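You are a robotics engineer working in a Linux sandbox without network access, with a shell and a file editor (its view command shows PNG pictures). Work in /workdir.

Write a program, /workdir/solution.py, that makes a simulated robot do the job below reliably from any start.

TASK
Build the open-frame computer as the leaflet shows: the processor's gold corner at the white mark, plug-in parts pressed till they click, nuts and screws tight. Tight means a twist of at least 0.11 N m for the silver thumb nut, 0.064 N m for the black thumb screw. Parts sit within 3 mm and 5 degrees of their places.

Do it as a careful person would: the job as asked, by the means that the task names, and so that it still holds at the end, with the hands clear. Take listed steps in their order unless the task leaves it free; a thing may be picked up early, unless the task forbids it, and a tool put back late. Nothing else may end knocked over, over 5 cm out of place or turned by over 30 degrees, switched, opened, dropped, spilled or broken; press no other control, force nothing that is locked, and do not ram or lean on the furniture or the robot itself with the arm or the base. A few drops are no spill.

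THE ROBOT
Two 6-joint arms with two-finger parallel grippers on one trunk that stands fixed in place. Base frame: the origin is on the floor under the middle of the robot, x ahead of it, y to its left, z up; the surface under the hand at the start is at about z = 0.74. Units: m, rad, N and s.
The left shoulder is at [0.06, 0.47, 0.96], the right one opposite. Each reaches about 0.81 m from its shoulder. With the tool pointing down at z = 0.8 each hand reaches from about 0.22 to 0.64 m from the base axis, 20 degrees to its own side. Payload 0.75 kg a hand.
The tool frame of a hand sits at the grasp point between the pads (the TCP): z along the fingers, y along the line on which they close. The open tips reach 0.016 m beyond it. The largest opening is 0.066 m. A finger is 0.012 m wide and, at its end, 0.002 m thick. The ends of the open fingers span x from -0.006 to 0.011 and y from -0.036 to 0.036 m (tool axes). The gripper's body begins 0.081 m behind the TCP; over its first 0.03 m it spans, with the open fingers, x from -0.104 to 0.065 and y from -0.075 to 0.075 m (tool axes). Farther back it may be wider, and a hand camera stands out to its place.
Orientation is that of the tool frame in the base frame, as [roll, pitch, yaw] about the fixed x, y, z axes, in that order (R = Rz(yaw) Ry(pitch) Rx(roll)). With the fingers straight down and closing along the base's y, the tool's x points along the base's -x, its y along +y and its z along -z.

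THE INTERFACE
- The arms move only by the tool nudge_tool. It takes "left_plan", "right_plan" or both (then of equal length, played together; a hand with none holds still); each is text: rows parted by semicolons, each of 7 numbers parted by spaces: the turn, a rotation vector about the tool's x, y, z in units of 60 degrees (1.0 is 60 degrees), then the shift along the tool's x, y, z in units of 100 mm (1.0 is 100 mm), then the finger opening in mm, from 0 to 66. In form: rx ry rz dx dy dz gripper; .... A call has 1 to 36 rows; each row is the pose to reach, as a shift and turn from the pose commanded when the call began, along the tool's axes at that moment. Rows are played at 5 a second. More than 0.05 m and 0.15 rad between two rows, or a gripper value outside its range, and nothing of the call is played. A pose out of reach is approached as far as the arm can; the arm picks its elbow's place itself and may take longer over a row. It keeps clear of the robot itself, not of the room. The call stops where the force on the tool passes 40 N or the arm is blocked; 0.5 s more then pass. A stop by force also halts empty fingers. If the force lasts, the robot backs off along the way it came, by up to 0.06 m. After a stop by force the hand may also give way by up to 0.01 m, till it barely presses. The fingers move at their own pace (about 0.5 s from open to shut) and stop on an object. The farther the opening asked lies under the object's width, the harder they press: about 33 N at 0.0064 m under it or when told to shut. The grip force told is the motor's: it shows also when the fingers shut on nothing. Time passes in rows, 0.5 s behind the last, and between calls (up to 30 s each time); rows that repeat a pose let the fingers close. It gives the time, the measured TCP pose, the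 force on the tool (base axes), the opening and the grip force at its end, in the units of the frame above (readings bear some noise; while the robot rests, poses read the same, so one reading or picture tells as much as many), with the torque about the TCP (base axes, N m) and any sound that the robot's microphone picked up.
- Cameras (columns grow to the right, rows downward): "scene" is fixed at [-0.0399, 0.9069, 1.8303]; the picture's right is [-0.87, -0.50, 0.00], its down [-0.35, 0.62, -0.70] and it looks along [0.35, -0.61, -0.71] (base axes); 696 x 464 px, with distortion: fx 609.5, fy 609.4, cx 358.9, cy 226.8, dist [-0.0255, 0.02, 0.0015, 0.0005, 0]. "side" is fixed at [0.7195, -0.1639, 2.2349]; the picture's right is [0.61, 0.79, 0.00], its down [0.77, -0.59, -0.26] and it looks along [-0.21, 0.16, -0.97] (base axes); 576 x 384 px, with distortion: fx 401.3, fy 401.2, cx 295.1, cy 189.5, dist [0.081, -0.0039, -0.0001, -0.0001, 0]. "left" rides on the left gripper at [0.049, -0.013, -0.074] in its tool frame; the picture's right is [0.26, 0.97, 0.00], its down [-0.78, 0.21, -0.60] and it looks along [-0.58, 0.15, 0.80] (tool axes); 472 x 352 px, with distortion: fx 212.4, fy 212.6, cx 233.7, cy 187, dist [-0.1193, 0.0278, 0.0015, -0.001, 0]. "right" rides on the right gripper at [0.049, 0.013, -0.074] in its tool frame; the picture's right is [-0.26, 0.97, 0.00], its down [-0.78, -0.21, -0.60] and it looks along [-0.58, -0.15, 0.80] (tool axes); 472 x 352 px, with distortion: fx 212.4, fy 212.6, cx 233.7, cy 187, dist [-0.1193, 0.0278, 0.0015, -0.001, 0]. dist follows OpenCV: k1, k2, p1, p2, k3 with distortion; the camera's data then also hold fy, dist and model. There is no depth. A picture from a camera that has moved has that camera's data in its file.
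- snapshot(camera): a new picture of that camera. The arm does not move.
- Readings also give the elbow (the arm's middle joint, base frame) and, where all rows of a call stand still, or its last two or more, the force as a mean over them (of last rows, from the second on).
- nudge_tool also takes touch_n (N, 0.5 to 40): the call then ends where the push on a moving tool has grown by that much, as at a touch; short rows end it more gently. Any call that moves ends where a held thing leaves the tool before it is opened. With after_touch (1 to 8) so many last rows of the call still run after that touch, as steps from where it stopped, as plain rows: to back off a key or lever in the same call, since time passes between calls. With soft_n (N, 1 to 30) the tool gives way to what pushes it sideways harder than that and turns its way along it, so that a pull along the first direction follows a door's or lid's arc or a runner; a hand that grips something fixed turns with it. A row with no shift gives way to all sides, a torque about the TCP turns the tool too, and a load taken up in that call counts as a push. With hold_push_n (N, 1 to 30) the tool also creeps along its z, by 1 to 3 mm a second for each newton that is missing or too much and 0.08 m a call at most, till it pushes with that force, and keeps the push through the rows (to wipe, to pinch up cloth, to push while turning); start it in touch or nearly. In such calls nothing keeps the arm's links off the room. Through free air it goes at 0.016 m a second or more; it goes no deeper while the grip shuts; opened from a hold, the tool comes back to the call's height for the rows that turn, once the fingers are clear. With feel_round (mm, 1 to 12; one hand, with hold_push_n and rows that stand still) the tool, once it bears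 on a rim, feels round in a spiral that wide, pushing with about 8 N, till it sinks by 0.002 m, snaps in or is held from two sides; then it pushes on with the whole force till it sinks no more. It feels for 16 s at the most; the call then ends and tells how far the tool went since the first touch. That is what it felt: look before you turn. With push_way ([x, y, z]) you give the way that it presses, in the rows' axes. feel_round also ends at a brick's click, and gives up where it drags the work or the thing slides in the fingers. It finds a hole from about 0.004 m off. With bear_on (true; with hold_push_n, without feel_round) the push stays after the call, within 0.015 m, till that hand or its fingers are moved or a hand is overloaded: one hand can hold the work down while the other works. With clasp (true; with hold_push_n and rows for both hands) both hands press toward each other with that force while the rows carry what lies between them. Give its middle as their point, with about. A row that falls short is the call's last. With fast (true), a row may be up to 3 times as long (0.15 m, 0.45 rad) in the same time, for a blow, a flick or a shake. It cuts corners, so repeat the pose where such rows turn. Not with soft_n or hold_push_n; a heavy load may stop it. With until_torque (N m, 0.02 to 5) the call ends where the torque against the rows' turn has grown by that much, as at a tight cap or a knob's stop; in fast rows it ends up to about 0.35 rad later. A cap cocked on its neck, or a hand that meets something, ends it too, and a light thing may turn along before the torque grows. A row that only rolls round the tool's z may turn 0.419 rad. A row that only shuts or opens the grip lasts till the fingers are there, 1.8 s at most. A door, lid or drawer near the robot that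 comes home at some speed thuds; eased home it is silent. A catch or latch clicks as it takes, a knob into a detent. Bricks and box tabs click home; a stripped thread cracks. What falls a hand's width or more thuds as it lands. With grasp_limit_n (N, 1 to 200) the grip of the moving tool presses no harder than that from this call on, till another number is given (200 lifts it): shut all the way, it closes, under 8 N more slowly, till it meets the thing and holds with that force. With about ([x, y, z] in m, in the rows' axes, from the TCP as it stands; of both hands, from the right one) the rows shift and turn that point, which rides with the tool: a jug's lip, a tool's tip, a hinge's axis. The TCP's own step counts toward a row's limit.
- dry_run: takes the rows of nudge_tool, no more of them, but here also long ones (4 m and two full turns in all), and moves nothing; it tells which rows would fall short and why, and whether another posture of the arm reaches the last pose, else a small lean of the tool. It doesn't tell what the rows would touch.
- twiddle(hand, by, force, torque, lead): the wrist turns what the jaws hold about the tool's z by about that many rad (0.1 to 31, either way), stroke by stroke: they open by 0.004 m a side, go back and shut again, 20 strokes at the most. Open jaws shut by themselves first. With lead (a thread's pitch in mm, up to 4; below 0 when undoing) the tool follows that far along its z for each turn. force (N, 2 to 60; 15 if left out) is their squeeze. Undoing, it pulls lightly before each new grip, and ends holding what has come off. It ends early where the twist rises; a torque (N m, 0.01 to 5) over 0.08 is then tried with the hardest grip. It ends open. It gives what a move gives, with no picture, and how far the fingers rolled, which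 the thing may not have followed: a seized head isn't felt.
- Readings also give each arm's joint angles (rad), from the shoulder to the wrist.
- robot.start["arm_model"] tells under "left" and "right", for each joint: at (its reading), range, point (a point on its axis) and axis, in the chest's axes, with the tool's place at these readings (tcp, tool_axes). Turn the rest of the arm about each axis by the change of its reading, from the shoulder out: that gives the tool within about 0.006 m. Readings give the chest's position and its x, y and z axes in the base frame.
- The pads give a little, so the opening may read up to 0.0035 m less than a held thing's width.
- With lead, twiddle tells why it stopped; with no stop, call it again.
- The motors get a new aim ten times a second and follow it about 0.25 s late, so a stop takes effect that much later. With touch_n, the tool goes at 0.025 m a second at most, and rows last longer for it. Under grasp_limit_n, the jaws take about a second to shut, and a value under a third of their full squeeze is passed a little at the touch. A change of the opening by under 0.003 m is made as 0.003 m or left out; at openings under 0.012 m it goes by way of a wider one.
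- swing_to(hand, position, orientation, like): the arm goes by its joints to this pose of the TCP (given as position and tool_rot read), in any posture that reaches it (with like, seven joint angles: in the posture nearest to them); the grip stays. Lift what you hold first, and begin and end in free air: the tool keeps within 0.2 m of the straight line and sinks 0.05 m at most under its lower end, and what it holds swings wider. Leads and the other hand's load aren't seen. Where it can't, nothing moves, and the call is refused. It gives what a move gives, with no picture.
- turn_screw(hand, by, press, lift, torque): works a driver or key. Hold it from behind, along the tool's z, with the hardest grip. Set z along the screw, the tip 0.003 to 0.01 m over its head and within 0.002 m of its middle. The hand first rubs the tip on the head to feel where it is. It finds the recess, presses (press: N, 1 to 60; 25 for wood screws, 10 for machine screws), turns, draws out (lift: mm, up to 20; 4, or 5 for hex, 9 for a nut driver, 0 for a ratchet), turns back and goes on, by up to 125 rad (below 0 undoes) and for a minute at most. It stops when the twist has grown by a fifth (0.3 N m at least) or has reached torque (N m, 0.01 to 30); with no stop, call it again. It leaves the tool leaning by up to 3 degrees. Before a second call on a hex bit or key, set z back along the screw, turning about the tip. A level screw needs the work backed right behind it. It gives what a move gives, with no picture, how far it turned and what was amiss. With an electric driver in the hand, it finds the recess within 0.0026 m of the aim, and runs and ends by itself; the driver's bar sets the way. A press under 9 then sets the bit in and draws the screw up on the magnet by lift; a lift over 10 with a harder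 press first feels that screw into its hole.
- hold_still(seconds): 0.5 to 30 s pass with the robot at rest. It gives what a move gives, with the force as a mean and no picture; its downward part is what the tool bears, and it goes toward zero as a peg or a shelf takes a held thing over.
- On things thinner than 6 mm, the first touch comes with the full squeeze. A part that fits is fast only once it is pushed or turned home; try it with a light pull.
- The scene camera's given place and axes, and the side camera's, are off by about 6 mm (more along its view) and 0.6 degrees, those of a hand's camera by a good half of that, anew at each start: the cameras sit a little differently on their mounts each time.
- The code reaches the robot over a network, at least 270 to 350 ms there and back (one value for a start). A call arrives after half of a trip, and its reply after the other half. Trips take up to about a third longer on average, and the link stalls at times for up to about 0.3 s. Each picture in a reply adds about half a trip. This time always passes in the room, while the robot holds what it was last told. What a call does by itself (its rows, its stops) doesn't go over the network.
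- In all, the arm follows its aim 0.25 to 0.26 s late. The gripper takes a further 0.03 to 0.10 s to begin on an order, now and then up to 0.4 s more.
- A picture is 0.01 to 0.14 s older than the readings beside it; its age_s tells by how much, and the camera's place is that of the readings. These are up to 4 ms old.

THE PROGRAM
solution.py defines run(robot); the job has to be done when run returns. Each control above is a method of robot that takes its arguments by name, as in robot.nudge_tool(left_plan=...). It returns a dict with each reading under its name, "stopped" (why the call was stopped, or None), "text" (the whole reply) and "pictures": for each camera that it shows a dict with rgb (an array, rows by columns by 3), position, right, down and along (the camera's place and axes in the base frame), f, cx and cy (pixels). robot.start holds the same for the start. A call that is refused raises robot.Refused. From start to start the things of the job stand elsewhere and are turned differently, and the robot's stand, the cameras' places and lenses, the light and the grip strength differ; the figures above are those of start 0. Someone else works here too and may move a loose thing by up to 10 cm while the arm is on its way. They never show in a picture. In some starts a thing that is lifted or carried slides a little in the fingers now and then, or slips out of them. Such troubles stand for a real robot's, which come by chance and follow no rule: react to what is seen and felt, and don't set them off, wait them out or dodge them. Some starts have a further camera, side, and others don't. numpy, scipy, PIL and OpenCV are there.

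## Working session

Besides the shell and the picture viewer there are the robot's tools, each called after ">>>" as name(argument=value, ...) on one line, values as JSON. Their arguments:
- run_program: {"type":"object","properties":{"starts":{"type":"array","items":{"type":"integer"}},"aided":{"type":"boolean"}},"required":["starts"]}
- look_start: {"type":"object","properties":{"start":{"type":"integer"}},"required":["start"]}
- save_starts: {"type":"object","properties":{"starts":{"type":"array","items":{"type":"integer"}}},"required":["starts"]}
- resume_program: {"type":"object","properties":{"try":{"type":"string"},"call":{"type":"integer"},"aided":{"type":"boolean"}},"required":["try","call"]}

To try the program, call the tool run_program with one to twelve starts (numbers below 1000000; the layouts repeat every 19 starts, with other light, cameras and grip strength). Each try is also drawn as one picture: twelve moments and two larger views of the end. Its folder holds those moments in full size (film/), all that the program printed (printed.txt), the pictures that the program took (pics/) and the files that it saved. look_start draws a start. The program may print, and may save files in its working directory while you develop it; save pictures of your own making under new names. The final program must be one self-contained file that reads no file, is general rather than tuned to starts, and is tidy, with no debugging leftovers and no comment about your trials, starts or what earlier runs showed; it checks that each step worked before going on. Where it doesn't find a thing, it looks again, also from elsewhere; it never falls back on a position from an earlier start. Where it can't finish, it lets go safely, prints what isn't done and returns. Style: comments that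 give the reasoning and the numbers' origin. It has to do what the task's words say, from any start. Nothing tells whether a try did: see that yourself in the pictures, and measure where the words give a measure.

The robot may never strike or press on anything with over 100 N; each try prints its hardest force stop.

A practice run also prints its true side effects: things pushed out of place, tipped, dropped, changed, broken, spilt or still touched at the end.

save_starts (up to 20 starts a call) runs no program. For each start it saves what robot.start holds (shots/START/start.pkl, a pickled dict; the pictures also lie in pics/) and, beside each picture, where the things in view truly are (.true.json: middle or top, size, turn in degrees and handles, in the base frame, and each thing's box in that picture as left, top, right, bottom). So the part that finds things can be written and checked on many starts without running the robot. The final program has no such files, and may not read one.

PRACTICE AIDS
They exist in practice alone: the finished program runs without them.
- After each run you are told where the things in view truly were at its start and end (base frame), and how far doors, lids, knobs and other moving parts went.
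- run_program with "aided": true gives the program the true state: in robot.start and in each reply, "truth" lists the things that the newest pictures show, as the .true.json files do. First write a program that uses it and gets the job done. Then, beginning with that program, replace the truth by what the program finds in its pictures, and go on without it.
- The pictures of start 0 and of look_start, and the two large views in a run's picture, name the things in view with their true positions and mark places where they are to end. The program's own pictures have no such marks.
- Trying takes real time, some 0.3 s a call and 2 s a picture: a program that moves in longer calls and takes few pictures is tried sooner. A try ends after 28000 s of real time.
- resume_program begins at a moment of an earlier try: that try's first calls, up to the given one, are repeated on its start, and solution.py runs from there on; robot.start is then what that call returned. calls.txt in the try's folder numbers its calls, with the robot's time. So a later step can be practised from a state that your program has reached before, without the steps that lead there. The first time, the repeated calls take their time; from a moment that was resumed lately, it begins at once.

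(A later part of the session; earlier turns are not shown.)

```bash
cd /workdir; cat src/j_hand.py
```

```text
# ----------------------------------------------------------------------------------------------
# Choosing grips. A part that lies the wrong way up or too far off is set down once or twice on
# its way, and taken anew. One that the fingers cannot get round is first shoved into the open.
# ----------------------------------------------------------------------------------------------

Leg = collections.namedtuple('Leg', 'cost arm grip opening goal last spots')
NOW, SHOVED, SPOT, GOAL = range(4)  # the stages on a part's way
BACK = 45 * MM  # a hand comes and leaves along its fingers by this much


def backed(hand, distance):
    return hand @ pose(p=-Z * distance)


class Planner(Surveyor):
    SET_DOWN = 3.0  # the price of one more grip; leaning the hand by 40 degrees costs 1

    @staticmethod
    def reach_costs(arm, hands):
        """A price for each pose of the hand, by reach alone. A level hand is clumsier than one that points down."""
        costs = np.full(hands.shape[:-2], np.inf)
        lowest = (hands[..., 2, :3] @ np.vstack([BODY.outline, TIP]).T).min(-1) + hands[..., 2, 3]
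        able = (lowest > TABLE - MM) & (np.linalg.norm(apply(hands, -Z * arm.HAND) - arm.shoulder, axis=-1) < 0.62)
        hands = hands[able]
        costs[able] = (sum(effort(arm.joints_for(h)) for h in (hands, backed(hands, BACK), moved(hands, Z * BACK))) / 3
                       + 2 * np.maximum(hands[:, 2, 2] + 0.5, 0))
        return costs

    def grip_room(self, arm, hand, width, obstacles, margins, own=None):
        """The widest of some openings that fits at a grip, and the room that it leaves. own is the part to be taken.

        Whatever else a narrower opening would touch is in the way as well: the fingers would shut on it.
        """
        q, rooms, shutting = arm.joints_for(np.array([backed(hand, d) for d in (0, 8 * MM, 20 * MM, BACK)])), [], np.inf
        for opening in np.minimum(width + 2 * MM * np.array(margins), arm.OPEN):
            room = self.hand_rooms(arm, q, opening, obstacles).min(0)
            shutting = min(shutting, room[0])
            rooms.append((min(shutting, *room, *(self.hand_rooms(arm, q, opening, [own]).min(0) if own else ())), opening))
        return max(rooms[bool(own):], key=lambda r: min(r[0], 3 * MM) + 0.1 * r[1])

    def spots(self, thing, count=500):
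        """Random poses in which a part can stand on a bare, flat piece of the table or of a tray."""
        part, heights = thing.part, self.heights(thing)
        window = np.ones((7, 7), np.uint8)
        high = cv2.dilate(np.maximum(heights, self.clutter), window)
        low = cv2.erode(heights, window)
        turns = np.array([aligning(up, Z) for up in part.stands])
        R = rz(RANDOM.uniform(0, 360, 12 * count)) @ turns[RANDOM.integers(len(turns), size=12 * count)]
        xy = RANDOM.uniform((0.24, -0.56), (0.68, 0.56), (len(R), 2))
        poses = resting(part.shape, R, xy, 0)
        under = MAP.cells(apply(poses, part.cloud[::max(1, len(part.cloud) // 120)]))
        top, bottom = high[under].max(1), low[under].min(1)
        flat = (top - bottom < 1.5 * MM) & (top < 8 * MM)
        if self.things['leaflet'].found:  # A sheet of paper falls over at a touch.
            x, y, _ = apply(inv(self.things['leaflet'].T), poses[:, :3, 3]).T
            flat &= (x < -0.1) | (np.abs(y) > 0.32)
        return moved(poses[flat], top[flat, None] * Z)[:count]

    def shoves(self, thing, count=1000):
        """Ways to shove a part that lies low, and random poses to which they can slide it.

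        A nut or screw is caged under the fingertips, 9 mm apart; it may roll away, so that has a high price.
        On anything heavier the tips would slip, so they push on its side.
        """
        shape, T, centre = thing.part.shape, thing.T, thing.centre
        points, heights, up = apply(T, thing.part.cloud), self.heights(thing), T[2, :3]
        if thing.arm or np.ptp(points[:, 2]) > 55 * MM or self.is_in_holder(thing):
            return (), ()
        lengths, grips = RANDOM.uniform(15 * MM, 50 * MM + shape.radius, count), []
        if thing.part.round:
            leans = pose(rz(np.array([0, -25, 25]))[:, None] @ ry(np.array([0, -12, 12]))).reshape(-1, 4, 4)
            top = pose(aligning(X, T[:3, 1] * [1, 1, 0]), np.r_[centre[:2], points[:, 2].max() - MM])
            grips = [grip._replace(shove=-up) for grip in repeated(pinch((0, 0, 0), X, 9, swing=30, beyond=0, price=7), inv(T) @ top @ leans)]
            ways, angles = rz(RANDOM.uniform(0, 360, count)) @ X, np.zeros(count)
        else:
            sides = [unit(way - up * (way @ up)) for way in (X, Y, Z, -X, -Y, -Z) if abs(way @ up) < 0.7]
            for side in sides:
                across, local = np.cross(up, side), thing.part.cloud - thing.part.centre
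                # The fingers, which taper, touch the upper edge when their middle is 11 mm off it.
                middle = local[np.abs(local @ across) < 35 * MM]
                point = thing.part.centre + side * ((middle @ side).min() - 11 * MM) + up * (middle @ up).max()
                grips += [grip._replace(shove=side) for grip in pinch(
                    point / MM, across, min(np.ptp(local @ across) / 2 / MM, 60), -up, 30, 0.45 * np.ptp(local @ up) / MM, 1)]
            ways = (rz(RANDOM.uniform(-10, 10, count)) @ T[:3, :3] @ RANDOM.choice(sides, count)[..., None])[..., 0] * [1, 1, 0]
            angles = RANDOM.uniform(-0.15, 0.15, count) * lengths / MM
        shares = np.linspace(0, 1, 9)[:, None]
        paths = pose(rz(shares * angles), centre + (shares * lengths)[..., None] * ways) @ moved(T, -centre)
        # In its way are the rims of all that is higher than its ground. The taller a thing, the more room it is given.
        rims = (heights > cv2.erode(heights, np.ones((3, 3)))) & (heights > np.percentile(heights[MAP.cells(points)], 85) + MM)
        walls = np.c_[MAP.LOW + np.argwhere(rims) * MAP.STEP, np.minimum(TABLE + heights[rims], centre[2])]
        near = np.linalg.norm(walls - centre, axis=1) < 2 * shape.radius + 70 * MM
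        rooms = np.array([(shape.gap(apply(inv(poses), walls[near])) - 0.08 * heights[rims][near]).min(1, initial=15 * MM) for poses in paths])
        free = np.nonzero(rooms.min(0) > np.minimum(rooms[0], MM) - 1.5 * MM)[0]
        if thing.part.round:  # Of the many places for so small a part, those in the open and away from the robot's beam are best.
            free = free[np.argsort(-np.minimum(rooms[-1], (apply(paths[-1], thing.part.centre)[:, 0] - 0.21) / 2)[free])[:20]]
        return grips, paths[-1, free[:80]]

    def leg_costs(self, thing, ways, poses, stages):
        """What it costs to take a part in each of these poses, and to leave it there, in each of these ways; room aside."""
        take, give = (np.hstack([self.reach_costs(arm, poses[:, None] @ np.array([grip[side] for _, grip in group]))
                                 for arm, group in itertools.groupby(ways, lambda way: way[0])]) for side in (0, 1))
        take += [grip.price for _, grip in ways]
        for tried in thing.tried:  # It is still there, so that grip has failed, and those like it may too.
            off = inv(tried) @ thing.T @ np.array([grip.hand for _, grip in ways])
            take[0] += 3 * np.exp(-(off[:, :3, 3] ** 2).sum(1) / (10 * MM) ** 2 - (2 - np.abs(off[:, 1, 1]) - off[:, 2, 2]) / 0.04)
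        shifts = apply(poses, thing.part.centre) - thing.centre
        distances = np.linalg.norm(shifts, axis=1)
        give += np.choose(stages, [np.inf, self.SET_DOWN + 10 * distances, self.SET_DOWN + distances, 0])[:, None]
        shoves = np.array([thing.T[:3, :3] @ grip.shove for _, grip in ways])
        take[1:, shoves.any(1)] = give[(stages == SHOVED)[:, None] != shoves.any(1)] = np.inf
        give[shoves.any(1) & (shoves[:, 2] > -0.5) & (shifts @ shoves.T < 0.8 * distances[:, None])] = np.inf
        if thing.arm:
            take[0], take[1:, -1], take[0, -1] = np.inf, np.inf, 0
        return np.array([take, give], np.float32)

    def chain(self, thing, goals, spots=(), shoves=(), shoved=()):
        """The first leg of the cheapest way to one of the goals, if need be by way of some of the shoved poses or the spots."""
        poses = np.array([thing.T, *shoved, *spots, *goals])
        stages = np.repeat([NOW, SHOVED, SPOT, GOAL], [1, len(shoved), len(spots), len(goals)])
        ways = [(arm, grip) for arm in self.arms for grip in (*thing.part.grips, *shoves)]
        if thing.arm:
            ways.append((thing.arm, Grip(*[inv(thing.estimate.value)] * 2, thing.arm.width, 0)))
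        costs, openings = self.leg_costs(thing, ways, poses, stages), {}
        obstacles = self.obstacles(thing.arm or self.arms[0], [thing], other=False)

        # Room is costly to test, so it is only tested along the chain that looks best, until one has passed.
        # Till then its price is guessed: low at first, and higher with each like test that has failed.
        guessed, untested = np.zeros_like(costs), np.ones(costs.shape, bool)
        guessed[0, 1:], untested[0, 0] = 1.1, not thing.arm
        for _ in range(2500):
            take, give = costs + guessed * untested
            left = np.where(stages == GOAL, np.float32(0), np.inf)
            for _ in range(3 * (len(poses) > len(goals) + 1)):
                left = np.minimum(left, (take + (give + left[:, None]).min(0)).min(1))
            onward = (give + left[:, None]).min(0)
            cost, stops, p = (take[0] + onward).min(), [], 0
            if cost == np.inf:
                break
            while stages[p] != GOAL:
                k = np.argmin(take[p] + onward)
                stops += [(0, p, k), (1, p := np.argmin(give[:, k] + left), k)]
            if not any(untested[stop] for stop in stops):
                _, p, k = stops[1]
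                return Leg(cost, *ways[k], openings.get((0, k)), poses[p], stages[p] == GOAL,
                           [poses[p] for _, p, _ in stops[::2] if stages[p] == SPOT])
            for giving, p, k in sorted(filter(untested.item, stops), key=lambda stop: (stages[stop[1]] in (SHOVED, SPOT), stop[0])):
                arm, grip = ways[k]
                hand = poses[p] @ grip[giving]
                if grip.shove.any():
                    room, _ = self.grip_room(arm, poses[p] @ moved(grip.hand, -grip.shove * 3 * MM), grip.width, obstacles, [0])
                elif giving:
                    room = min(self.grip_room(arm, hand, grip.width, obstacles, [margin])[0] for margin in (0, 4))
                else:
                    room, openings[p, k] = self.grip_room(arm, hand, grip.width, obstacles, (0, 3, 5, 7, 10), (thing.part.shape, poses[p]))
                # If nothing else will do, a finger may brush along a wall: the soft joints give way by that much.
                costs[giving, p, k] += 3 * np.exp(-room / (1.7 * MM)) + 4 * (room < 0) if room > -2.6 * MM else np.inf
                untested[giving, p, k] = False
                if room < MM:
                    guessed[giving, stages == stages[p], k] += 1 if stages[p] == SHOVED else 0.3
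                    guessed[giving, p] += 0.1 * (stages[p] in (SHOVED, SPOT))
                    break
        return Leg(np.inf, *[None] * 5, [])

    def plan(self, thing, goals):
        """The first leg for a part. A long way is mostly shortened by more draws of spots, the best so far being kept."""
        if thing.part.round and not thing.arm:  # Its grips are given for a pose in which its own y is level.
            x, y, z = thing.T[:3, 2]
            yaw = np.arctan2(y, x) if z > -0.99 else RANDOM.uniform(0, 2 * np.pi)
            thing.estimate.value = pose(spin(2, yaw) @ spin(1, np.arccos(np.clip(z, -1, 1))), thing.T[:3, 3])
        leg = self.chain(thing, goals)
        for enough in (self.SET_DOWN + 2, 14, 18, 22):
            if leg.cost > enough:
                spots = [*self.spots(thing), *thing.spots] if thing.part.stands else []
                leg = min(leg, self.chain(thing, goals, spots, *self.shoves(thing)), key=lambda leg: leg.cost)
                thing.spots = leg.spots
        if not leg.arm:
            raise Trouble(f'no way to take the {thing.kind} to its place')
        return leg

    def best_hand(self, hands, prices, width, skip=()):
        """The arm that is best placed for one of these poses of the hand, and which one."""
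        obstacles = self.obstacles(self.arms[0], skip, other=False)
        costs = np.array([self.reach_costs(arm, hands) + prices + 0.05 * travel(arm.q, arm.joints_for(hands)) for arm in self.arms])
        for a, k in zip(*np.unravel_index(np.argsort(costs, axis=None)[:np.isfinite(costs).sum()], costs.shape)):
            if self.grip_room(self.arms[a], hands[k], width, obstacles, [0])[0] > 0:
                return self.arms[a], k
        raise Trouble('no hand can reach there')


# ----------------------------------------------------------------------------------------------
# Taking a part, and setting it down.
# ----------------------------------------------------------------------------------------------

class Handler(Planner):
    def settle(self, arm, wanted, things, sideways, upward, tries=5):
        """Brings the hand to the pose wanted(), which gets better known with each look at these things.

        Each wobble leaves the joints a little elsewhere, by some 0.5 mm sideways and 2 mm in height.
        """
        seen, slack = None, 3.5
        for attempt in range(tries):
            self.slide(arm, wanted(), 7 * MM, wobble=1.6)
            off = change(arm.hand, wanted())
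            # After a wobble in free air the upward force reads under 5 N.
            if norm(off[:2]) > 14 * MM or abs(off[2]) > 30 * MM or arm.force[2] > 9:
                self.note('blocked', off[:3] / MM, arm.force)
                arm.hover()
                slack = 2
                break
            arm.resync(0.8 / (attempt + 1))
            if seen is None or norm(arm.hand[:3, 3] - seen) > 4 * MM:
                view, seen = self.glance(arm, *things), arm.hand[:3, 3]
                self.note('fits', [(fit.quality, fit.weight) for fit in view.fits])
            off = change(arm.hand, wanted())
            self.note('settle', off[:3] / MM, off[3:] / DEG)
            if max((norm(off[:2]) + 0.02 * norm(off[3:])) / sideways, abs(off[2]) / upward) < 1 + 0.15 * attempt:
                return
        if norm(off[:2]) > slack * max(1.5 * MM, sideways) or abs(off[2]) > slack * max(2 * MM, upward):
            raise Trouble('something is in the way of the hand')

    def push(self, arm, hand, forces, point, wobble=1.2, aside=0):
        """Aims at a pose and leans beyond it, so that the soft joints give these forces (one a row) down and aside through a point."""
        forces = aside - Z * np.array(forces, float)[:, None]
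        q = np.broadcast_to(arm.joints_for(hand), (len(forces), 6))
        wrenches = np.c_[forces, np.cross(point - arm.hand[:3, 3], forces)]
        rows = q - arm.sag(q[-1]) + wrenches @ arm.jacobian(q[-1]) * arm.GIVE
        arm.play(arm.wobbling(rows, wobble, 4))

    def fingers_to(self, arm, opening, rows=2, squeeze=200):
        arm.play([arm.ik(arm.command)] * rows, opening, grasp_limit_n=squeeze)

    def approach(self, arm, thing, grip, opening):
        """Puts the open fingers round a thing, guided by the hand's own camera."""
        self.clear_for(arm, thing.T[:3, 3])
        # For a deep grip the hand first goes to a place farther back, where it is clear of the thing.
        extra = np.arange(4) * 10 * MM
        q = arm.joints_for(np.array([backed(thing.T @ grip, BACK + distance) for distance in extra]))
        rooms = self.hand_rooms(arm, q, arm.OPEN, self.obstacles(arm)).min(0, initial=15 * MM)
        self.go(arm, q[np.argmin(np.minimum(effort(q), 9) + extra / (40 * MM) - rooms / (5 * MM))], arm.OPEN)
        view, loose = self.glance(arm), [thing] * (not thing.base)
        if loose:
            self.confirm(thing, view)
        arm.opening = opening
        thing.tried.append(thing.T @ grip)
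        depth = TIP[2] - apply(inv(grip), thing.part.cloud)[:, 2].clip(-0.01).min()
        self.settle(arm, lambda: backed(thing.T @ grip, depth + 5 * MM), loose, 2.5 * MM, 5 * MM, 2)
        try:
            self.settle(arm, lambda: thing.T @ grip, loose, 1.2 * MM, max(0.8 * MM, depth / 6), 7)
        except Trouble:  # A finger that has landed on a ledge beside the part may be deep enough all the same.
            off = (inv(arm.hand) @ thing.T @ grip)[:3, 3]
            if norm(off[:2]) > 3.5 * MM or not 0 < off[2] < min(depth - 3.5 * MM, 7 * MM):
                raise

    def pick(self, thing, leg):
        arm, grip = leg.arm, leg.grip
        self.approach(arm, thing, grip.hand, leg.opening)
        if thing.kind == 'processor':
            self.feel_for_lid(arm, grip.width, leg.opening)
        # A nut or screw that is caught by an edge would shoot out of a hard grip, so it is first felt for with 5 N.
        for squeeze in (5, 200)[not thing.part.round:]:
            self.fingers_to(arm, max(grip.width - 12 * MM, 0), 4 if squeeze > 5 else 7, squeeze)
            self.note('shut', arm.width * 1e3, grip.width * 1e3, arm.reply[arm.side + '_grasp_force'])
            self.check_grip(arm, grip.width)
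        arm.grasp, arm.slips = min(arm.width, grip.width + 1.5 * MM), self.link.slips
        self.attach(thing, arm, grip.hand)
        if grip.carried is grip.hand:
            self.slide(arm, moved(arm.hand, Z * self.lift(thing)), 10 * MM)
            self.loosen_grip(thing)
            self.glance(arm, thing)
        else:
            self.hoist(thing, grip)
        self.note('lifted', arm.width * 1e3, change(inv(grip.carried), thing.estimate.value) / np.repeat([MM, DEG], 3))

    def shove(self, thing, leg):
        """Slides a part along. The fingers come to 6 mm from it, and then bear on it with 4 N from above or 2 N from the side."""
        arm, grip, shove = leg.arm, leg.grip.hand, thing.T[:3, :3] @ leg.grip.shove
        self.approach(arm, thing, moved(grip, -leg.grip.shove * 6 * MM), leg.grip.width)
        start, force = thing.T @ grip, -4 * shove[2]
        self.push(arm, start, np.r_[0, np.linspace(0, force, 5)], arm.tip)
        step = change(start, leg.goal @ grip)
        shares = np.linspace(0, 1, 6 + int(norm(step[:3]) / (5 * MM) + norm(step[3:]) / 0.05))[:, None]
        before, local = arm.hand, inv(arm.hand) @ thing.T
        self.note('shove', (arm.hand - start)[:3, 3] / MM, arm.force, step[:3] / MM, step[5] / DEG)
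        self.push(arm, changed(start, shares * step), [force] * len(shares), apply(leg.goal @ grip, TIP), aside=unit(step[:3]) * 2)
        self.note('shoved', change(before, arm.hand)[:3] / MM, change(before, arm.hand)[5] / DEG, arm.force)
        self.put(thing, arm.hand @ local, spread(5, 5), thing.J)
        self.slide(arm, moved(arm.hand, -shove * 8 * MM))
        self.rise(arm)
        thing.found = thing.part.round and self.inspect(thing, thing.centre)

    def feel_for_lid(self, arm, width, wide):
        """The processor's thin board slips out of the pads, and its lid is only 3 mm high.

        The opening tells which of the two the fingers have met. Once they are at the lid, their tips are stood on the board.
        """
        for _ in range(5):
            self.fingers_to(arm, width - 12 * MM, 4)
            self.note('lid?', arm.width * 1e3, arm.tip * 1e3)
            if -5 * MM < arm.width - width < 0:
                self.fingers_to(arm, width + 3 * MM)
                return self.push(arm, arm.hand, [1, 2], arm.tip, 1.0)
            hand = moved(arm.hand, Z * (1.6 if arm.width > width else -2.4) * MM)
            self.fingers_to(arm, wide)
            self.settle(arm, lambda: hand, [], 1.5 * MM, 0.6 * MM, 4)

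    @staticmethod
    def check_grip(arm, width):
        """The pads give, so the opening reads 1 to 3.5 mm less than what they hold. A tab that lies aslant reads more, as does a screw's neck."""
        if not -min(5.5 * MM, 2.3 * MM + width / 6) < arm.width - width < (9 * MM - width if width < 4 * MM else 3.5 * MM):
            raise Trouble('the fingers do not hold the part')

    def lift(self, thing):
        """How far a thing has to rise to be free of what is round it."""
        heights = np.arange(20, 65, 5) * MM
        points = apply(moved(thing.T, heights[:, None] * Z), thing.part.cloud)
        return heights[np.argmax(self.rooms(points, 0, self.obstacles(thing.arm, other=False)).min(0, initial=12 * MM))]

    def hoist(self, thing, grip):
        """Draws one end of a part straight up till it dangles, with the fingers pointing down as far as they can."""
        arm = thing.arm
        length = np.ptp(thing.part.shape.outline @ grip.carried[:3, 2])
        self.slide(arm, moved(arm.hand, Z * 25 * MM), 10 * MM)
        tip, upright = np.r_[arm.tip[:2], TABLE + length + 45 * MM], turn_of(aligning(arm.hand[:3, 2], -Z))
        share, shift = (a.ravel() for a in np.meshgrid(np.linspace(0, 1, 9), np.arange(0, 0.25, 0.01)))
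        inward = unit((arm.shoulder - tip) * [1, 1, 0]) * shift[:, None]
        q = arm.joints_for(pose(turn(share[:, None] * upright) @ arm.hand[:3, :3], tip + inward) @ pose(p=-TIP))
        path = self.through([arm.q, q[np.argmin(effort(q) - 3 * share + shift / 0.08 + 0.3 * travel(arm.q, q))]])
        self.follow(arm, path, 14 * MM)
        self.find_swing(thing, grip.carried, np.arange(-90, 91, 12), [arm])

    def find_swing(self, thing, grip, angles, arms):
        """Finds how far a thing has swung about the line between the pads, as seen by the cameras of these arms."""
        arm = thing.arm
        views = [self.glance(each) for each in arms]
        self.detach(arm)
        thing.found = False
        evidence = self.evidence(views)
        poses = np.array([turned(arm.hand @ inv(grip), arm.hand[:3, 1] * angle * DEG, apply(arm.hand, TIP * 0.7)) for angle in angles])
        scores = sum(e.score(thing.part.shape, poses)[0] * norm(e.T[:3, 3] - thing.centre) ** 2 for e in evidence)
        guesses = []
        for T in poses[np.argsort(-scores)[:6]]:
            about = lever(T[:3, 3] - arm.tip) @ both(arm.hand[:3, :3])
            guesses.append(self.weigh(thing, evidence, T, about @ spread(np.array([3, 1, 3]), np.array([2, 8, 2])) @ about.T,
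                                      lever(T[:3, 3] - arm.hand[:3, 3]) @ arm.errors(arm.q), lying=False))
        self.note('swing', *[f'{g.merit:.2f}@{change(arm.hand @ inv(grip), g.T)[3:] @ arm.hand[:3, 1] / DEG:.0f}' for g in guesses])
        self.adopt(thing, max(guesses, key=lambda guess: guess.merit), -np.inf)
        self.attach(thing, arm, grip)

    def watch(self, arm, thing, down):
        """Sends the other hand to look on from the side: a hand's own camera hardly sees a flat part swing between the pads."""
        other, points = self.other(arm), apply(thing.T, thing.part.cloud[::5])
        points, low = points[points[:, 2] < np.median(points[:, 2])], moved(arm.hand, -Z * down)

        def price(cameras):
            return 2 * (1 - np.abs(cameras[:, :3, 2] @ arm.hand[:3, 1]))

        for distance in np.array([0, 0.05, 0.12, 0.22, 0.35]) + 0.15 + thing.part.shape.radius:
            with contextlib.suppress(Trouble):
                elevations = (40, 30, 50) if distance < 0.33 else (30, 20, 40)
                self.go(other, self.viewpoint(other, points.mean(0) - Z * down / 2, distance, elevations, points, price, thing,
                                              [(BODY, low), (BODY, backed(low, BACK))]), other.OPEN)
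                return [other, arm]
        return [arm]

    def attach(self, thing, arm, grip):
        """From here on the thing rides with the hand. Shutting has turned its faces to the pads and centred it."""
        hand, T = arm.hand, thing.T
        J = both(hand[:3, :3].T) @ (thing.J - lever(T[:3, 3] - hand[:3, 3]) @ arm.errors(arm.q))
        local = inv(hand) @ T
        face = (local @ grip)[:3, 1]
        local = turned(local, turn_of(aligning(face, Y)), np.zeros(3))
        local = moved(local, -Y * (local @ grip)[1, 3])
        about = lever(local[:3, 3])
        keep = about @ np.diag([1, 0, 1, 0, 1, 0]) @ np.linalg.inv(about)
        self.belief.redefine(thing.estimate, local, keep @ J, about @ spread(np.array([1, 0.8, 1]), np.array([1.2, 3, 1.2])) @ about.T)
        thing.base, thing.arm, arm.held = None, arm, thing

    def detach(self, arm):
        thing = arm.held
        self.put(thing, thing.T, spread(1.5, 2), thing.J)
        thing.arm = arm.held = None

    def hand_for(self, arm, T):
        """The hand's pose that puts what it holds at T."""
        return T @ inv(arm.held.estimate.value)

    def release(self, arm):
        """Opens by 4 mm a side, if the fingers are on something, and backs off."""
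        if arm.held or arm.opening < arm.width - MM:
            self.fingers_to(arm, min(arm.width + 9 * MM, arm.OPEN))
        if arm.held:
            self.detach(arm)
        if arm.leeway(arm.joints_for(backed(arm.hand, BACK))) > -0.1:
            with contextlib.suppress(Stopped):
                return self.slide(arm, backed(arm.hand, BACK))
        self.rise(arm)

    def set_down(self, thing, leg):
        """Stands the held part on a spot. One that is held off its centre of mass swings, so the other hand looks on."""
        arm, up = thing.arm, leg.goal[2, :3]
        self.clear_for(arm, leg.goal[:3, 3])
        self.go(arm, arm.joints_for(self.hand_for(arm, moved(leg.goal, Z * 30 * MM))))
        heavy = thing.part.mass > 0.05
        arms = self.watch(arm, thing, 30 * MM) if heavy else [arm]

        def look():
            if heavy:
                self.find_swing(thing, inv(thing.estimate.value), np.arange(-36, 37, 6), arms)
            else:
                self.loosen_grip(thing, 2)
                self.glance(arm, thing)
            self.note('tilt', angle_between(thing.T[:3, :3] @ up, Z) / DEG, (thing.T - leg.goal)[:3, 3] * 1e3)
            return angle_between(thing.T[:3, :3] @ up, Z)

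        look()
        for _ in range(3):
            self.settle(arm, lambda: self.hand_for(arm, moved(leg.goal, Z * 9 * MM)), [], 4 * MM, 5 * MM, 3)
            if look() < 4 * DEG or not heavy:
                break
        self.push(arm, self.hand_for(arm, leg.goal), [0, 0, 1, 2, 3], thing.centre)
        for _ in range(3):
            if not heavy or look() < 3.5 * DEG:
                break
            # Standing on one edge, it is turned upright about its foot.
            foot = np.r_[(thing.centre - thing.T[:3, :3] @ up * (thing.centre[2] - TABLE))[:2], TABLE]
            upright = turned(arm.hand, turn_of(aligning(thing.T[:3, :3] @ up, Z)), foot)
            self.push(arm, changed(arm.hand, np.linspace(0, 1, 6)[:, None] * change(arm.hand, upright)), [3] * 6, thing.centre)
        self.push(arm, arm.hand, [1.5], thing.centre)
        self.release(arm)
        self.belief.loosen(thing.estimate, spread(3, 4))
        if thing.part.round:
            self.inspect(thing, thing.centre)
        else:
            with contextlib.suppress(Trouble):
                self.confirm(thing, self.glance(arm))
```

```bash
cd /workdir; cat src/e_filter.py src/f_arm.py src/g_bench.py
```

```text
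# ----------------------------------------------------------------------------------------------
# One Kalman filter holds all that is uncertain: the arms' errors, the cameras' mounts and the
# things' poses. Errors that a part and its place share then cancel when the two are compared.
# ----------------------------------------------------------------------------------------------

REST = spread(0.8, 0.25)  # the part of a hand's error that its joints' steady offsets leave over
FIT = spread(0.15, 0.15)  # what the shapes' own errors add to every fit


class Estimate:
    """A pose or six plain numbers, with its rows in the filter."""

    def __init__(self, value, first, size):
        self.value, self.rows = value, slice(first, first + 6)
        self.J = np.eye(size)[self.rows]


class Filter:
    SIZE = 6 * 26

    def __init__(self):
        self.estimates, self.P = [], np.zeros((self.SIZE, self.SIZE))

    def new(self, value, cov):
        estimate = Estimate(value, 6 * len(self.estimates), self.SIZE)
        self.estimates.append(estimate)
        self.loosen(estimate, cov)
        return estimate

    def loosen(self, estimate, cov):
        self.P[estimate.rows, estimate.rows] += cov

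    def redefine(self, estimate, value, J, cov):
        """Gives an estimate a new value, whose error is J times the old errors plus fresh noise."""
        rows = J @ self.P
        own = rows @ J.T + cov
        self.P[estimate.rows], self.P[:, estimate.rows] = rows, rows.T
        self.P[estimate.rows, estimate.rows] = own
        estimate.value = value

    def saved(self):
        return self.P.copy(), [e.value for e in self.estimates]

    def restore(self, saved):
        self.P = saved[0].copy()
        for e, value in zip(self.estimates, saved[1]):
            e.value = value

    def doubt(self, J):
        return J @ self.P @ J.T

    def update(self, J, cov, d, info):
        """Something that depends on the errors by J, and had covariance cov, was corrected by d with this information."""
        gain = self.P @ J.T @ np.linalg.inv(cov)
        self.P -= gain @ (cov - np.linalg.inv(np.linalg.inv(cov) + info)) @ gain.T
        self.P = (self.P + self.P.T) / 2
        step = gain @ d
        for e in self.estimates:
            e.value = e.value + step[e.rows] if e.value.ndim == 1 else changed(e.value, step[e.rows])


# ----------------------------------------------------------------------------------------------
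# An arm: its kinematics, where its hand truly is, and how to make its soft joints go somewhere.
# ----------------------------------------------------------------------------------------------

class Trouble(Exception):
    """A step did not work."""


class Stopped(Trouble):
    """A move ended early."""


class Link:
    """Passes calls on to the robot. It keeps track of the catches heard to take (1) or let go (-1), and of parts that slip out."""

    def __init__(self, robot):
        self.robot, self.start, self.catches, self.slips = robot, robot.start, [], 0

    def call(self, control, **arguments):
        try:
            reply = getattr(self.robot, control)(**arguments)
        except self.robot.Refused as refusal:
            raise Trouble(f'the robot refused a move: {refusal}') from refusal
        self.catches += [-1 if sound == 'pop' else 1 for sound in re.findall('snap|click|pop', str(reply.get('heard')))]
        self.slips += 'left the tool' in str(reply.get('stopped'))
        return reply

    def clicked(self, since):
        return self.catches[since:][-1:] == [1]


class Arm:
    # From robot.start['arm_model']: the upper arm is 0.3 m long with a 0.0595 m crank, the forearm
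    # 0.3 m, and the TCP lies 0.2 m beyond the wrist. The joints are waist, shoulder, elbow, forearm
    # roll, wrist bend and wrist roll.
    UPPER, CRANK, FORE, HAND = np.hypot(0.0595, 0.3), np.arctan2(0.0595, 0.3), 0.3, 0.2
    OPEN = 66 * MM
    # Their ranges, less a margin; the elbow and the wrist are also kept from going straight.
    LOW = np.array([-1.9, -1.7, 0.5, -2.95, 0.25, -2.95])
    HIGH = np.array([1.9, 1.15, 2.9, 2.95, 2.1, 2.95])
    # Measured on the joints (rad): how far each gives for 1 N m, and the half width of its friction.
    # The signs let the joints' shares of a wobble largely cancel at the hand.
    GIVE = np.array([9, 7, 9, 25, 22, 55]) * 1e-3
    FRICTION = np.array([8, 18, -18, -10, 10, -10]) * 1e-3
    # Fitted to the rest positions across the workspace: each joint's sag for the upper arm, forearm and hand.
    SAG = np.array([[0, 52, 0, 0, 0, 0], [0, 43, 37, 0, 0, 0], [0, 3, 4, 8.5, 6.7, 0]]) * 1e-3

    def __init__(self, link, side, belief):
        self.link, self.side, self.belief = link, side, belief
        self.sign = 1 if side == 'left' else -1
        self.shoulder = np.array([0.06, 0.47 * self.sign, 0.96])
        self.held, self.grasp, self.slips, self.reply = None, 0, 0, link.start
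        self.q = self.ik(self.reading())
        self.width, self.opening = link.start[side + '_width'], self.OPEN
        # The readings are off mainly by a steady angle at each joint; the rest changes with the posture.
        self.offsets = belief.new(np.zeros(6), np.diag((np.array([1.2, 1.2, 1.2, 2.5, 1.8, 2.5]) * DEG) ** 2))
        self.rest = belief.new(np.zeros(6), REST)
        self.mount = belief.new(inv(self.reading()) @ camera_pose(link.start['pictures'][side]), spread(3, 0.4))
        self.command = self.fk(self.q - self.sag(self.q))

    def links(self, q):
        """For joint angles: the turns of the waist, the forearm, the rolled forearm and the tool; the elbow, the wrist."""
        q = np.moveaxis(q, -1, 0)
        waist = spin(2, q[0])
        fore = waist @ spin(1, q[1] + q[2])
        rolled = fore @ spin(2, q[3])
        elbow = self.shoulder + (waist @ spin(1, q[1] + self.CRANK))[..., 2] * self.UPPER
        return waist, fore, rolled, rolled @ spin(1, q[4]) @ spin(2, q[5]), elbow, elbow + fore[..., 2] * self.FORE

    def fk(self, q):
        *_, tool, _, wrist = self.links(q)
        return pose(tool, wrist + tool[..., 2] * self.HAND)

    def ik(self, T):
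        """The elbow-up posture; a pose out of reach gets a straight elbow, which is outside LOW."""
        w = T[..., :3, 3] - T[..., :3, 2] * self.HAND - self.shoulder
        bend = np.arccos(np.clip(((w ** 2).sum(-1) - self.UPPER ** 2 - self.FORE ** 2) / (2 * self.UPPER * self.FORE), -1, 1))
        heading = np.arctan2(w[..., 1], w[..., 0])
        lean = (np.arctan2(np.hypot(w[..., 0], w[..., 1]), w[..., 2])
                - np.arctan2(self.FORE * np.sin(bend), self.UPPER + self.FORE * np.cos(bend)))
        M = (spin(2, heading) @ spin(1, lean + bend)).swapaxes(-1, -2) @ T[..., :3, :3]
        return np.stack([heading, lean - self.CRANK, bend + self.CRANK, np.arctan2(M[..., 1, 2], M[..., 0, 2]),
                         np.arccos(np.clip(M[..., 2, 2], -1, 1)), np.arctan2(M[..., 2, 1], -M[..., 2, 0])], -1)

    def jacobian(self, q):
        waist, fore, rolled, tool, elbow, wrist = self.links(q)
        axes = np.array([Z, waist[:, 1], waist[:, 1], fore[:, 2], rolled[:, 1], tool[:, 2]])
        levers = wrist + tool[:, 2] * self.HAND - [self.shoulder, self.shoulder, elbow, wrist, wrist, wrist]
        return np.vstack([np.cross(axes, levers).T, axes.T])

    def leeway(self, q):
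        return np.minimum(q - self.LOW, self.HIGH - q).min(-1)

    def reading(self):
        return pose(Rotation.from_euler('xyz', self.reply[self.side + '_tool_rot']).as_matrix(),
                    self.reply[self.side + '_position'])

    def hand_at(self, q):
        """Where the hand truly is when the joints read q."""
        return changed(self.fk(q + self.offsets.value), self.rest.value)

    def joints_for(self, hand):
        return self.ik(changed(hand, -self.rest.value)) - self.offsets.value

    @property
    def hand(self):
        return self.hand_at(self.q)

    @property
    def tip(self):
        return apply(self.hand, TIP)

    @property
    def force(self):
        return np.array(self.reply[self.side + '_contact_force'])

    def errors(self, q):
        """How the hand's true pose depends on the filter's errors."""
        return self.jacobian(q) @ self.offsets.J + self.rest.J

    def carried(self, estimate, q):
        """The same for something that rides with the hand."""
        R = self.hand_at(q)[:3, :3]
        return lever(R @ estimate.value[:3, 3]) @ self.errors(q) + both(R) @ estimate.J

    def take(self, reply):
        """Takes in new readings. The unsteady part of the error is a new one after some 0.15 m or 0.6 rad."""
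        before, self.reply = self.fk(self.q), reply
        self.q, self.width = self.ik(self.reading()), reply[self.side + '_width']
        step = change(before, self.reading())
        kept = np.exp(-norm(step[:3]) / 0.15 - norm(step[3:]) / 0.6)
        self.belief.redefine(self.rest, self.rest.value * kept, self.rest.J * kept, REST * (1 - kept ** 2))
        if self.held:
            self.belief.loosen(self.held.estimate, spread(0.5, 0.7) * (1 - kept))

    def sag(self, q):
        """How far the joints rest beyond their command, under the weight of the arm and of what it holds."""
        *_, tool, elbow, wrist = self.links(q)
        J = self.jacobian(q)
        moments = np.cross([elbow - self.shoulder, wrist - elbow, tool[:, 2]], -Z) @ J[3:]
        sag = (self.SAG * moments).sum(0)
        if self.held:
            weight = -Z * 9.81 * self.held.part.mass
            arm = tool @ apply(self.held.estimate.value, self.held.part.centre)
            sag += self.GIVE * (J.T @ np.r_[weight, np.cross(arm, weight)])
        return sag

    def wobbling(self, rows, size, fade=6):
        """The rows with a wobble that fades out after them. It shakes each joint to the middle of its friction."""
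        sizes = np.r_[np.ones(len(rows)), 1 - np.arange(1, fade + 1) / fade] * size
        return [*rows, *[rows[-1]] * fade] + self.FRICTION * (sizes * (-1) ** np.arange(len(sizes)))[:, None]

    def resync(self, share=1.0):
        """After a wobble in free air the joints rest at their command plus the sag, which tells what the command is."""
        self.command = changed(self.command, share * change(self.command, self.fk(self.q - self.sag(self.q))))

    def play(self, joints, opening=None, **options):
        """Sends commanded joint angles as rows, 36 to a call."""
        self.opening = self.opening if opening is None else opening
        poses = [self.command]
        for T in self.fk(np.array(joints)):
            back = change(T, poses[-1])
            count = 1 + int(max(norm(back[:3]) / 0.049, norm(back[3:]) / 0.148))  # the longest row allowed
            poses += list(changed(T, np.arange(count)[::-1, None] / count * back))
        for first in range(1, len(poses), 36):
            steps = inv(self.command) @ np.array(poses[first:first + 36])
            self.send(turn_of(steps[:, :3, :3]), steps[:, :3, 3], **options)

    def roll(self, angle, opening, step=0.41, **options):
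        """Brings the fingers to an opening, then turns the wrist alone, by up to step in a row."""
        self.opening = opening
        turns = np.linspace(0, angle, int(abs(angle) / step) + 2)[:, None] * Z
        self.send(turns, 0 * turns, **options)

    def send(self, turns, shifts, **options):
        rows = np.c_[turns / (60 * DEG), shifts / 0.1, [round(self.opening / MM, 2)] * len(turns)]
        plan = '; '.join(' '.join(f'{number:.6f}' for number in row) for row in rows)
        self.take(self.link.call('nudge_tool', **{self.side + '_plan': plan}, **options))
        self.command = self.command @ pose(turn(turns[-1]), shifts[-1])
        stopped = self.reply['stopped'] or self.reply.get(self.side + ' hand out of reach, approached as far as the arm can')
        if stopped:  # Then the robot holds the arm where it is.
            self.command = self.fk(self.q - self.sag(self.q))
            raise Stopped(stopped)
        if self.held and self.opening <= self.grasp and not self.holds():
            raise Trouble(f'the {self.held.kind} has slipped out')

    def holds(self):
        """Whether the fingers are still on what they took. For something as thin as a tab, the opening does not tell."""
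        return self.width > self.grasp - 3.5 * MM if self.grasp > 4 * MM else self.slips == self.link.slips

    def hover(self):
        """Asks for just the pose that the arm is in, so that it pushes on nothing."""
        self.play([self.q - self.sag(self.q)])


# ----------------------------------------------------------------------------------------------
# The bench: what lies where, as the hands' cameras have seen it.
# ----------------------------------------------------------------------------------------------

class Thing:
    """Its estimate is a pose in the tool frame while an arm holds it, on its base once it is built in, else in the base frame."""

    def __init__(self, name, belief):
        self.name, self.kind, self.estimate = name, name.rstrip(' 12'), belief.new(np.eye(4), 0)
        self.part, self.found, self.arm, self.base = PARTS[self.kind], False, None, None
        self.tried = []  # the poses from which a hand has reached for it
        self.spots = []  # where it was last planned to be set down on its way
        self.misfits = 0  # how often it has not been seen where it should be

    @property
    def T(self):
        return (self.arm.hand if self.arm else self.base.T if self.base else np.eye(4)) @ self.estimate.value

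    @property
    def J(self):
        if self.base:
            R = self.base.T[:3, :3]
            return lever(R @ self.estimate.value[:3, 3]) @ self.base.J + both(R) @ self.estimate.J
        return self.arm.carried(self.estimate, self.arm.q) if self.arm else self.estimate.J

    @property
    def centre(self):
        return apply(self.T, self.part.centre)


class Bench:
    def __init__(self, robot):
        self.link, self.belief = Link(robot), Filter()
        self.arms = [Arm(self.link, side, self.belief) for side in ('left', 'right')]
        names = [kind + number for kind in PARTS for number in ((' 1', ' 2') if kind in ('nut', 'memory', 'screw') else ('',))]
        self.things = {name: Thing(name, self.belief) for name in names}

    def other(self, arm):
        return self.arms[arm is self.arms[0]]

    def view(self, arm, picture=None):
        view = View(picture or self.link.call('snapshot', camera=arm.side)['pictures'][arm.side])
        view.arm, view.q, view.postures = arm, arm.q, [(each, each.q, each.width) for each in self.arms]
        return self.refresh(view)

    def refresh(self, view):
        """Gives a view the latest poses: of its camera, and of every known shape but its own hand's body."""
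        view.T = view.arm.hand_at(view.q) @ view.arm.mount.value
        view.scene = {'table': (TABLE_TOP, np.eye(4)), 'stand': (STAND, np.eye(4))}
        view.scene.update({name: (thing.part.shape, thing.T) for name, thing in self.things.items() if thing.found})
        for arm, q, width in view.postures:
            view.scene[arm.side + ' fingers'] = (fingers(round(width / MM * 2) / 2), arm.hand_at(q))
            if arm is not view.arm:
                view.scene['other hand'] = (BODY, arm.hand_at(q))
        return view

    def fit(self, view, name, J):
        """Fits a shape whose pose has the errors J; returns the fit and the means to take it into the filter."""
        T = self.refresh(view).scene[name][1]
        carry = lever(T[:3, 3] - view.T[:3, 3])
        J = J - carry @ view.arm.carried(view.arm.mount, view.q)
        # The filter no longer holds the unsteady error of a hand that has moved on since the picture.
        cov = self.belief.doubt(J) + FIT + (0 if view.q is view.arm.q else 2 * carry @ REST @ carry.T)
        fit = Fit(view, name, T, cov)
        return fit, lambda: self.belief.update(J, cov, change(T, fit.T), fit.info)

    def track(self, thing, view, least=0.16):
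        """Corrects a thing's pose by a view, if it fits there; returns the fit."""
        fit, accept = self.fit(view, thing.name, thing.J)
        if fit.quality > least:
            accept()
        return fit

    def loosen_grip(self, thing, size=1.0):
        """A thing may have slid between the pads, or swung about them."""
        about = lever(thing.estimate.value[:3, 3] - TIP / 2)
        self.belief.loosen(thing.estimate, about @ spread(np.array([1, 0.1, 1]) * size, np.array([0.2, 3, 0.2]) * size) @ about.T)

    def track_held(self, thing, view):
        """A held part may be farther off than a fit reaches. If it fits badly, it is also tried at some shifts along the pads."""
        before, fit = self.belief.saved(), self.track(thing, view)
        results = [(fit.quality + 0.25, fit, self.belief.saved())]
        for way in (X, -X, Z, -Z) if fit.quality < 0.25 and fit.weight > 12 else ():
            self.belief.restore(before)
            thing.estimate.value = moved(thing.estimate.value, way * 5.5 * MM)
            self.loosen_grip(thing, 1.5)
            fit = self.track(thing, view)
            results.append((fit.quality * (fit.weight > 12), fit, self.belief.saved()))
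        _, fit, belief = max(results, key=lambda result: result[0])
        if fit is not results[0][1]: self.note('SHIFTED', [result[0] for result in results])
        self.belief.restore(belief)
        return fit

    def calibrate(self, arm):
        """The open fingers in a hand's own pictures tell how its camera sits, which may be 15 mm off along its view.

        Only their outline is to count: the brighter of two pictures gives a light ground, and their dark hollows are filled in.
        """
        picture = self.link.call('snapshot', camera=arm.side)['pictures'][arm.side]
        rgb = np.maximum(picture['rgb'], self.link.start['pictures'][arm.side]['rgb'])
        view = self.view(arm, {**picture, 'rgb': np.maximum(rgb, np.uint8(np.percentile(rgb.max(2), 20)))})
        before, results = self.belief.saved(), []
        for ahead in (0, -7, 7, -14, 14):
            arm.mount.value = arm.mount.value @ at(0, 0, ahead)
            fit, accept = self.fit(view, arm.side + ' fingers', arm.errors(view.q))
            if fit.quality > 0.15:
                accept()
            results.append((fit.quality, self.belief.saved()))
            self.belief.restore(before)
        self.note('calibrate', [quality for quality, _ in results])
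        self.belief.restore(max(results, key=lambda result: round(result[0], 2))[1])

    def put(self, thing, T, cov, J=None):
        """Says where a loose thing is."""
        thing.found, thing.base = True, None
        self.belief.redefine(thing.estimate, T, thing.estimate.J * 0 if J is None else J, cov)

    def put_on(self, thing, base, local, cov):
        """Says where a thing sits on its base; from here on it moves with that."""
        self.put(thing, local, cov)
        thing.base = base
```

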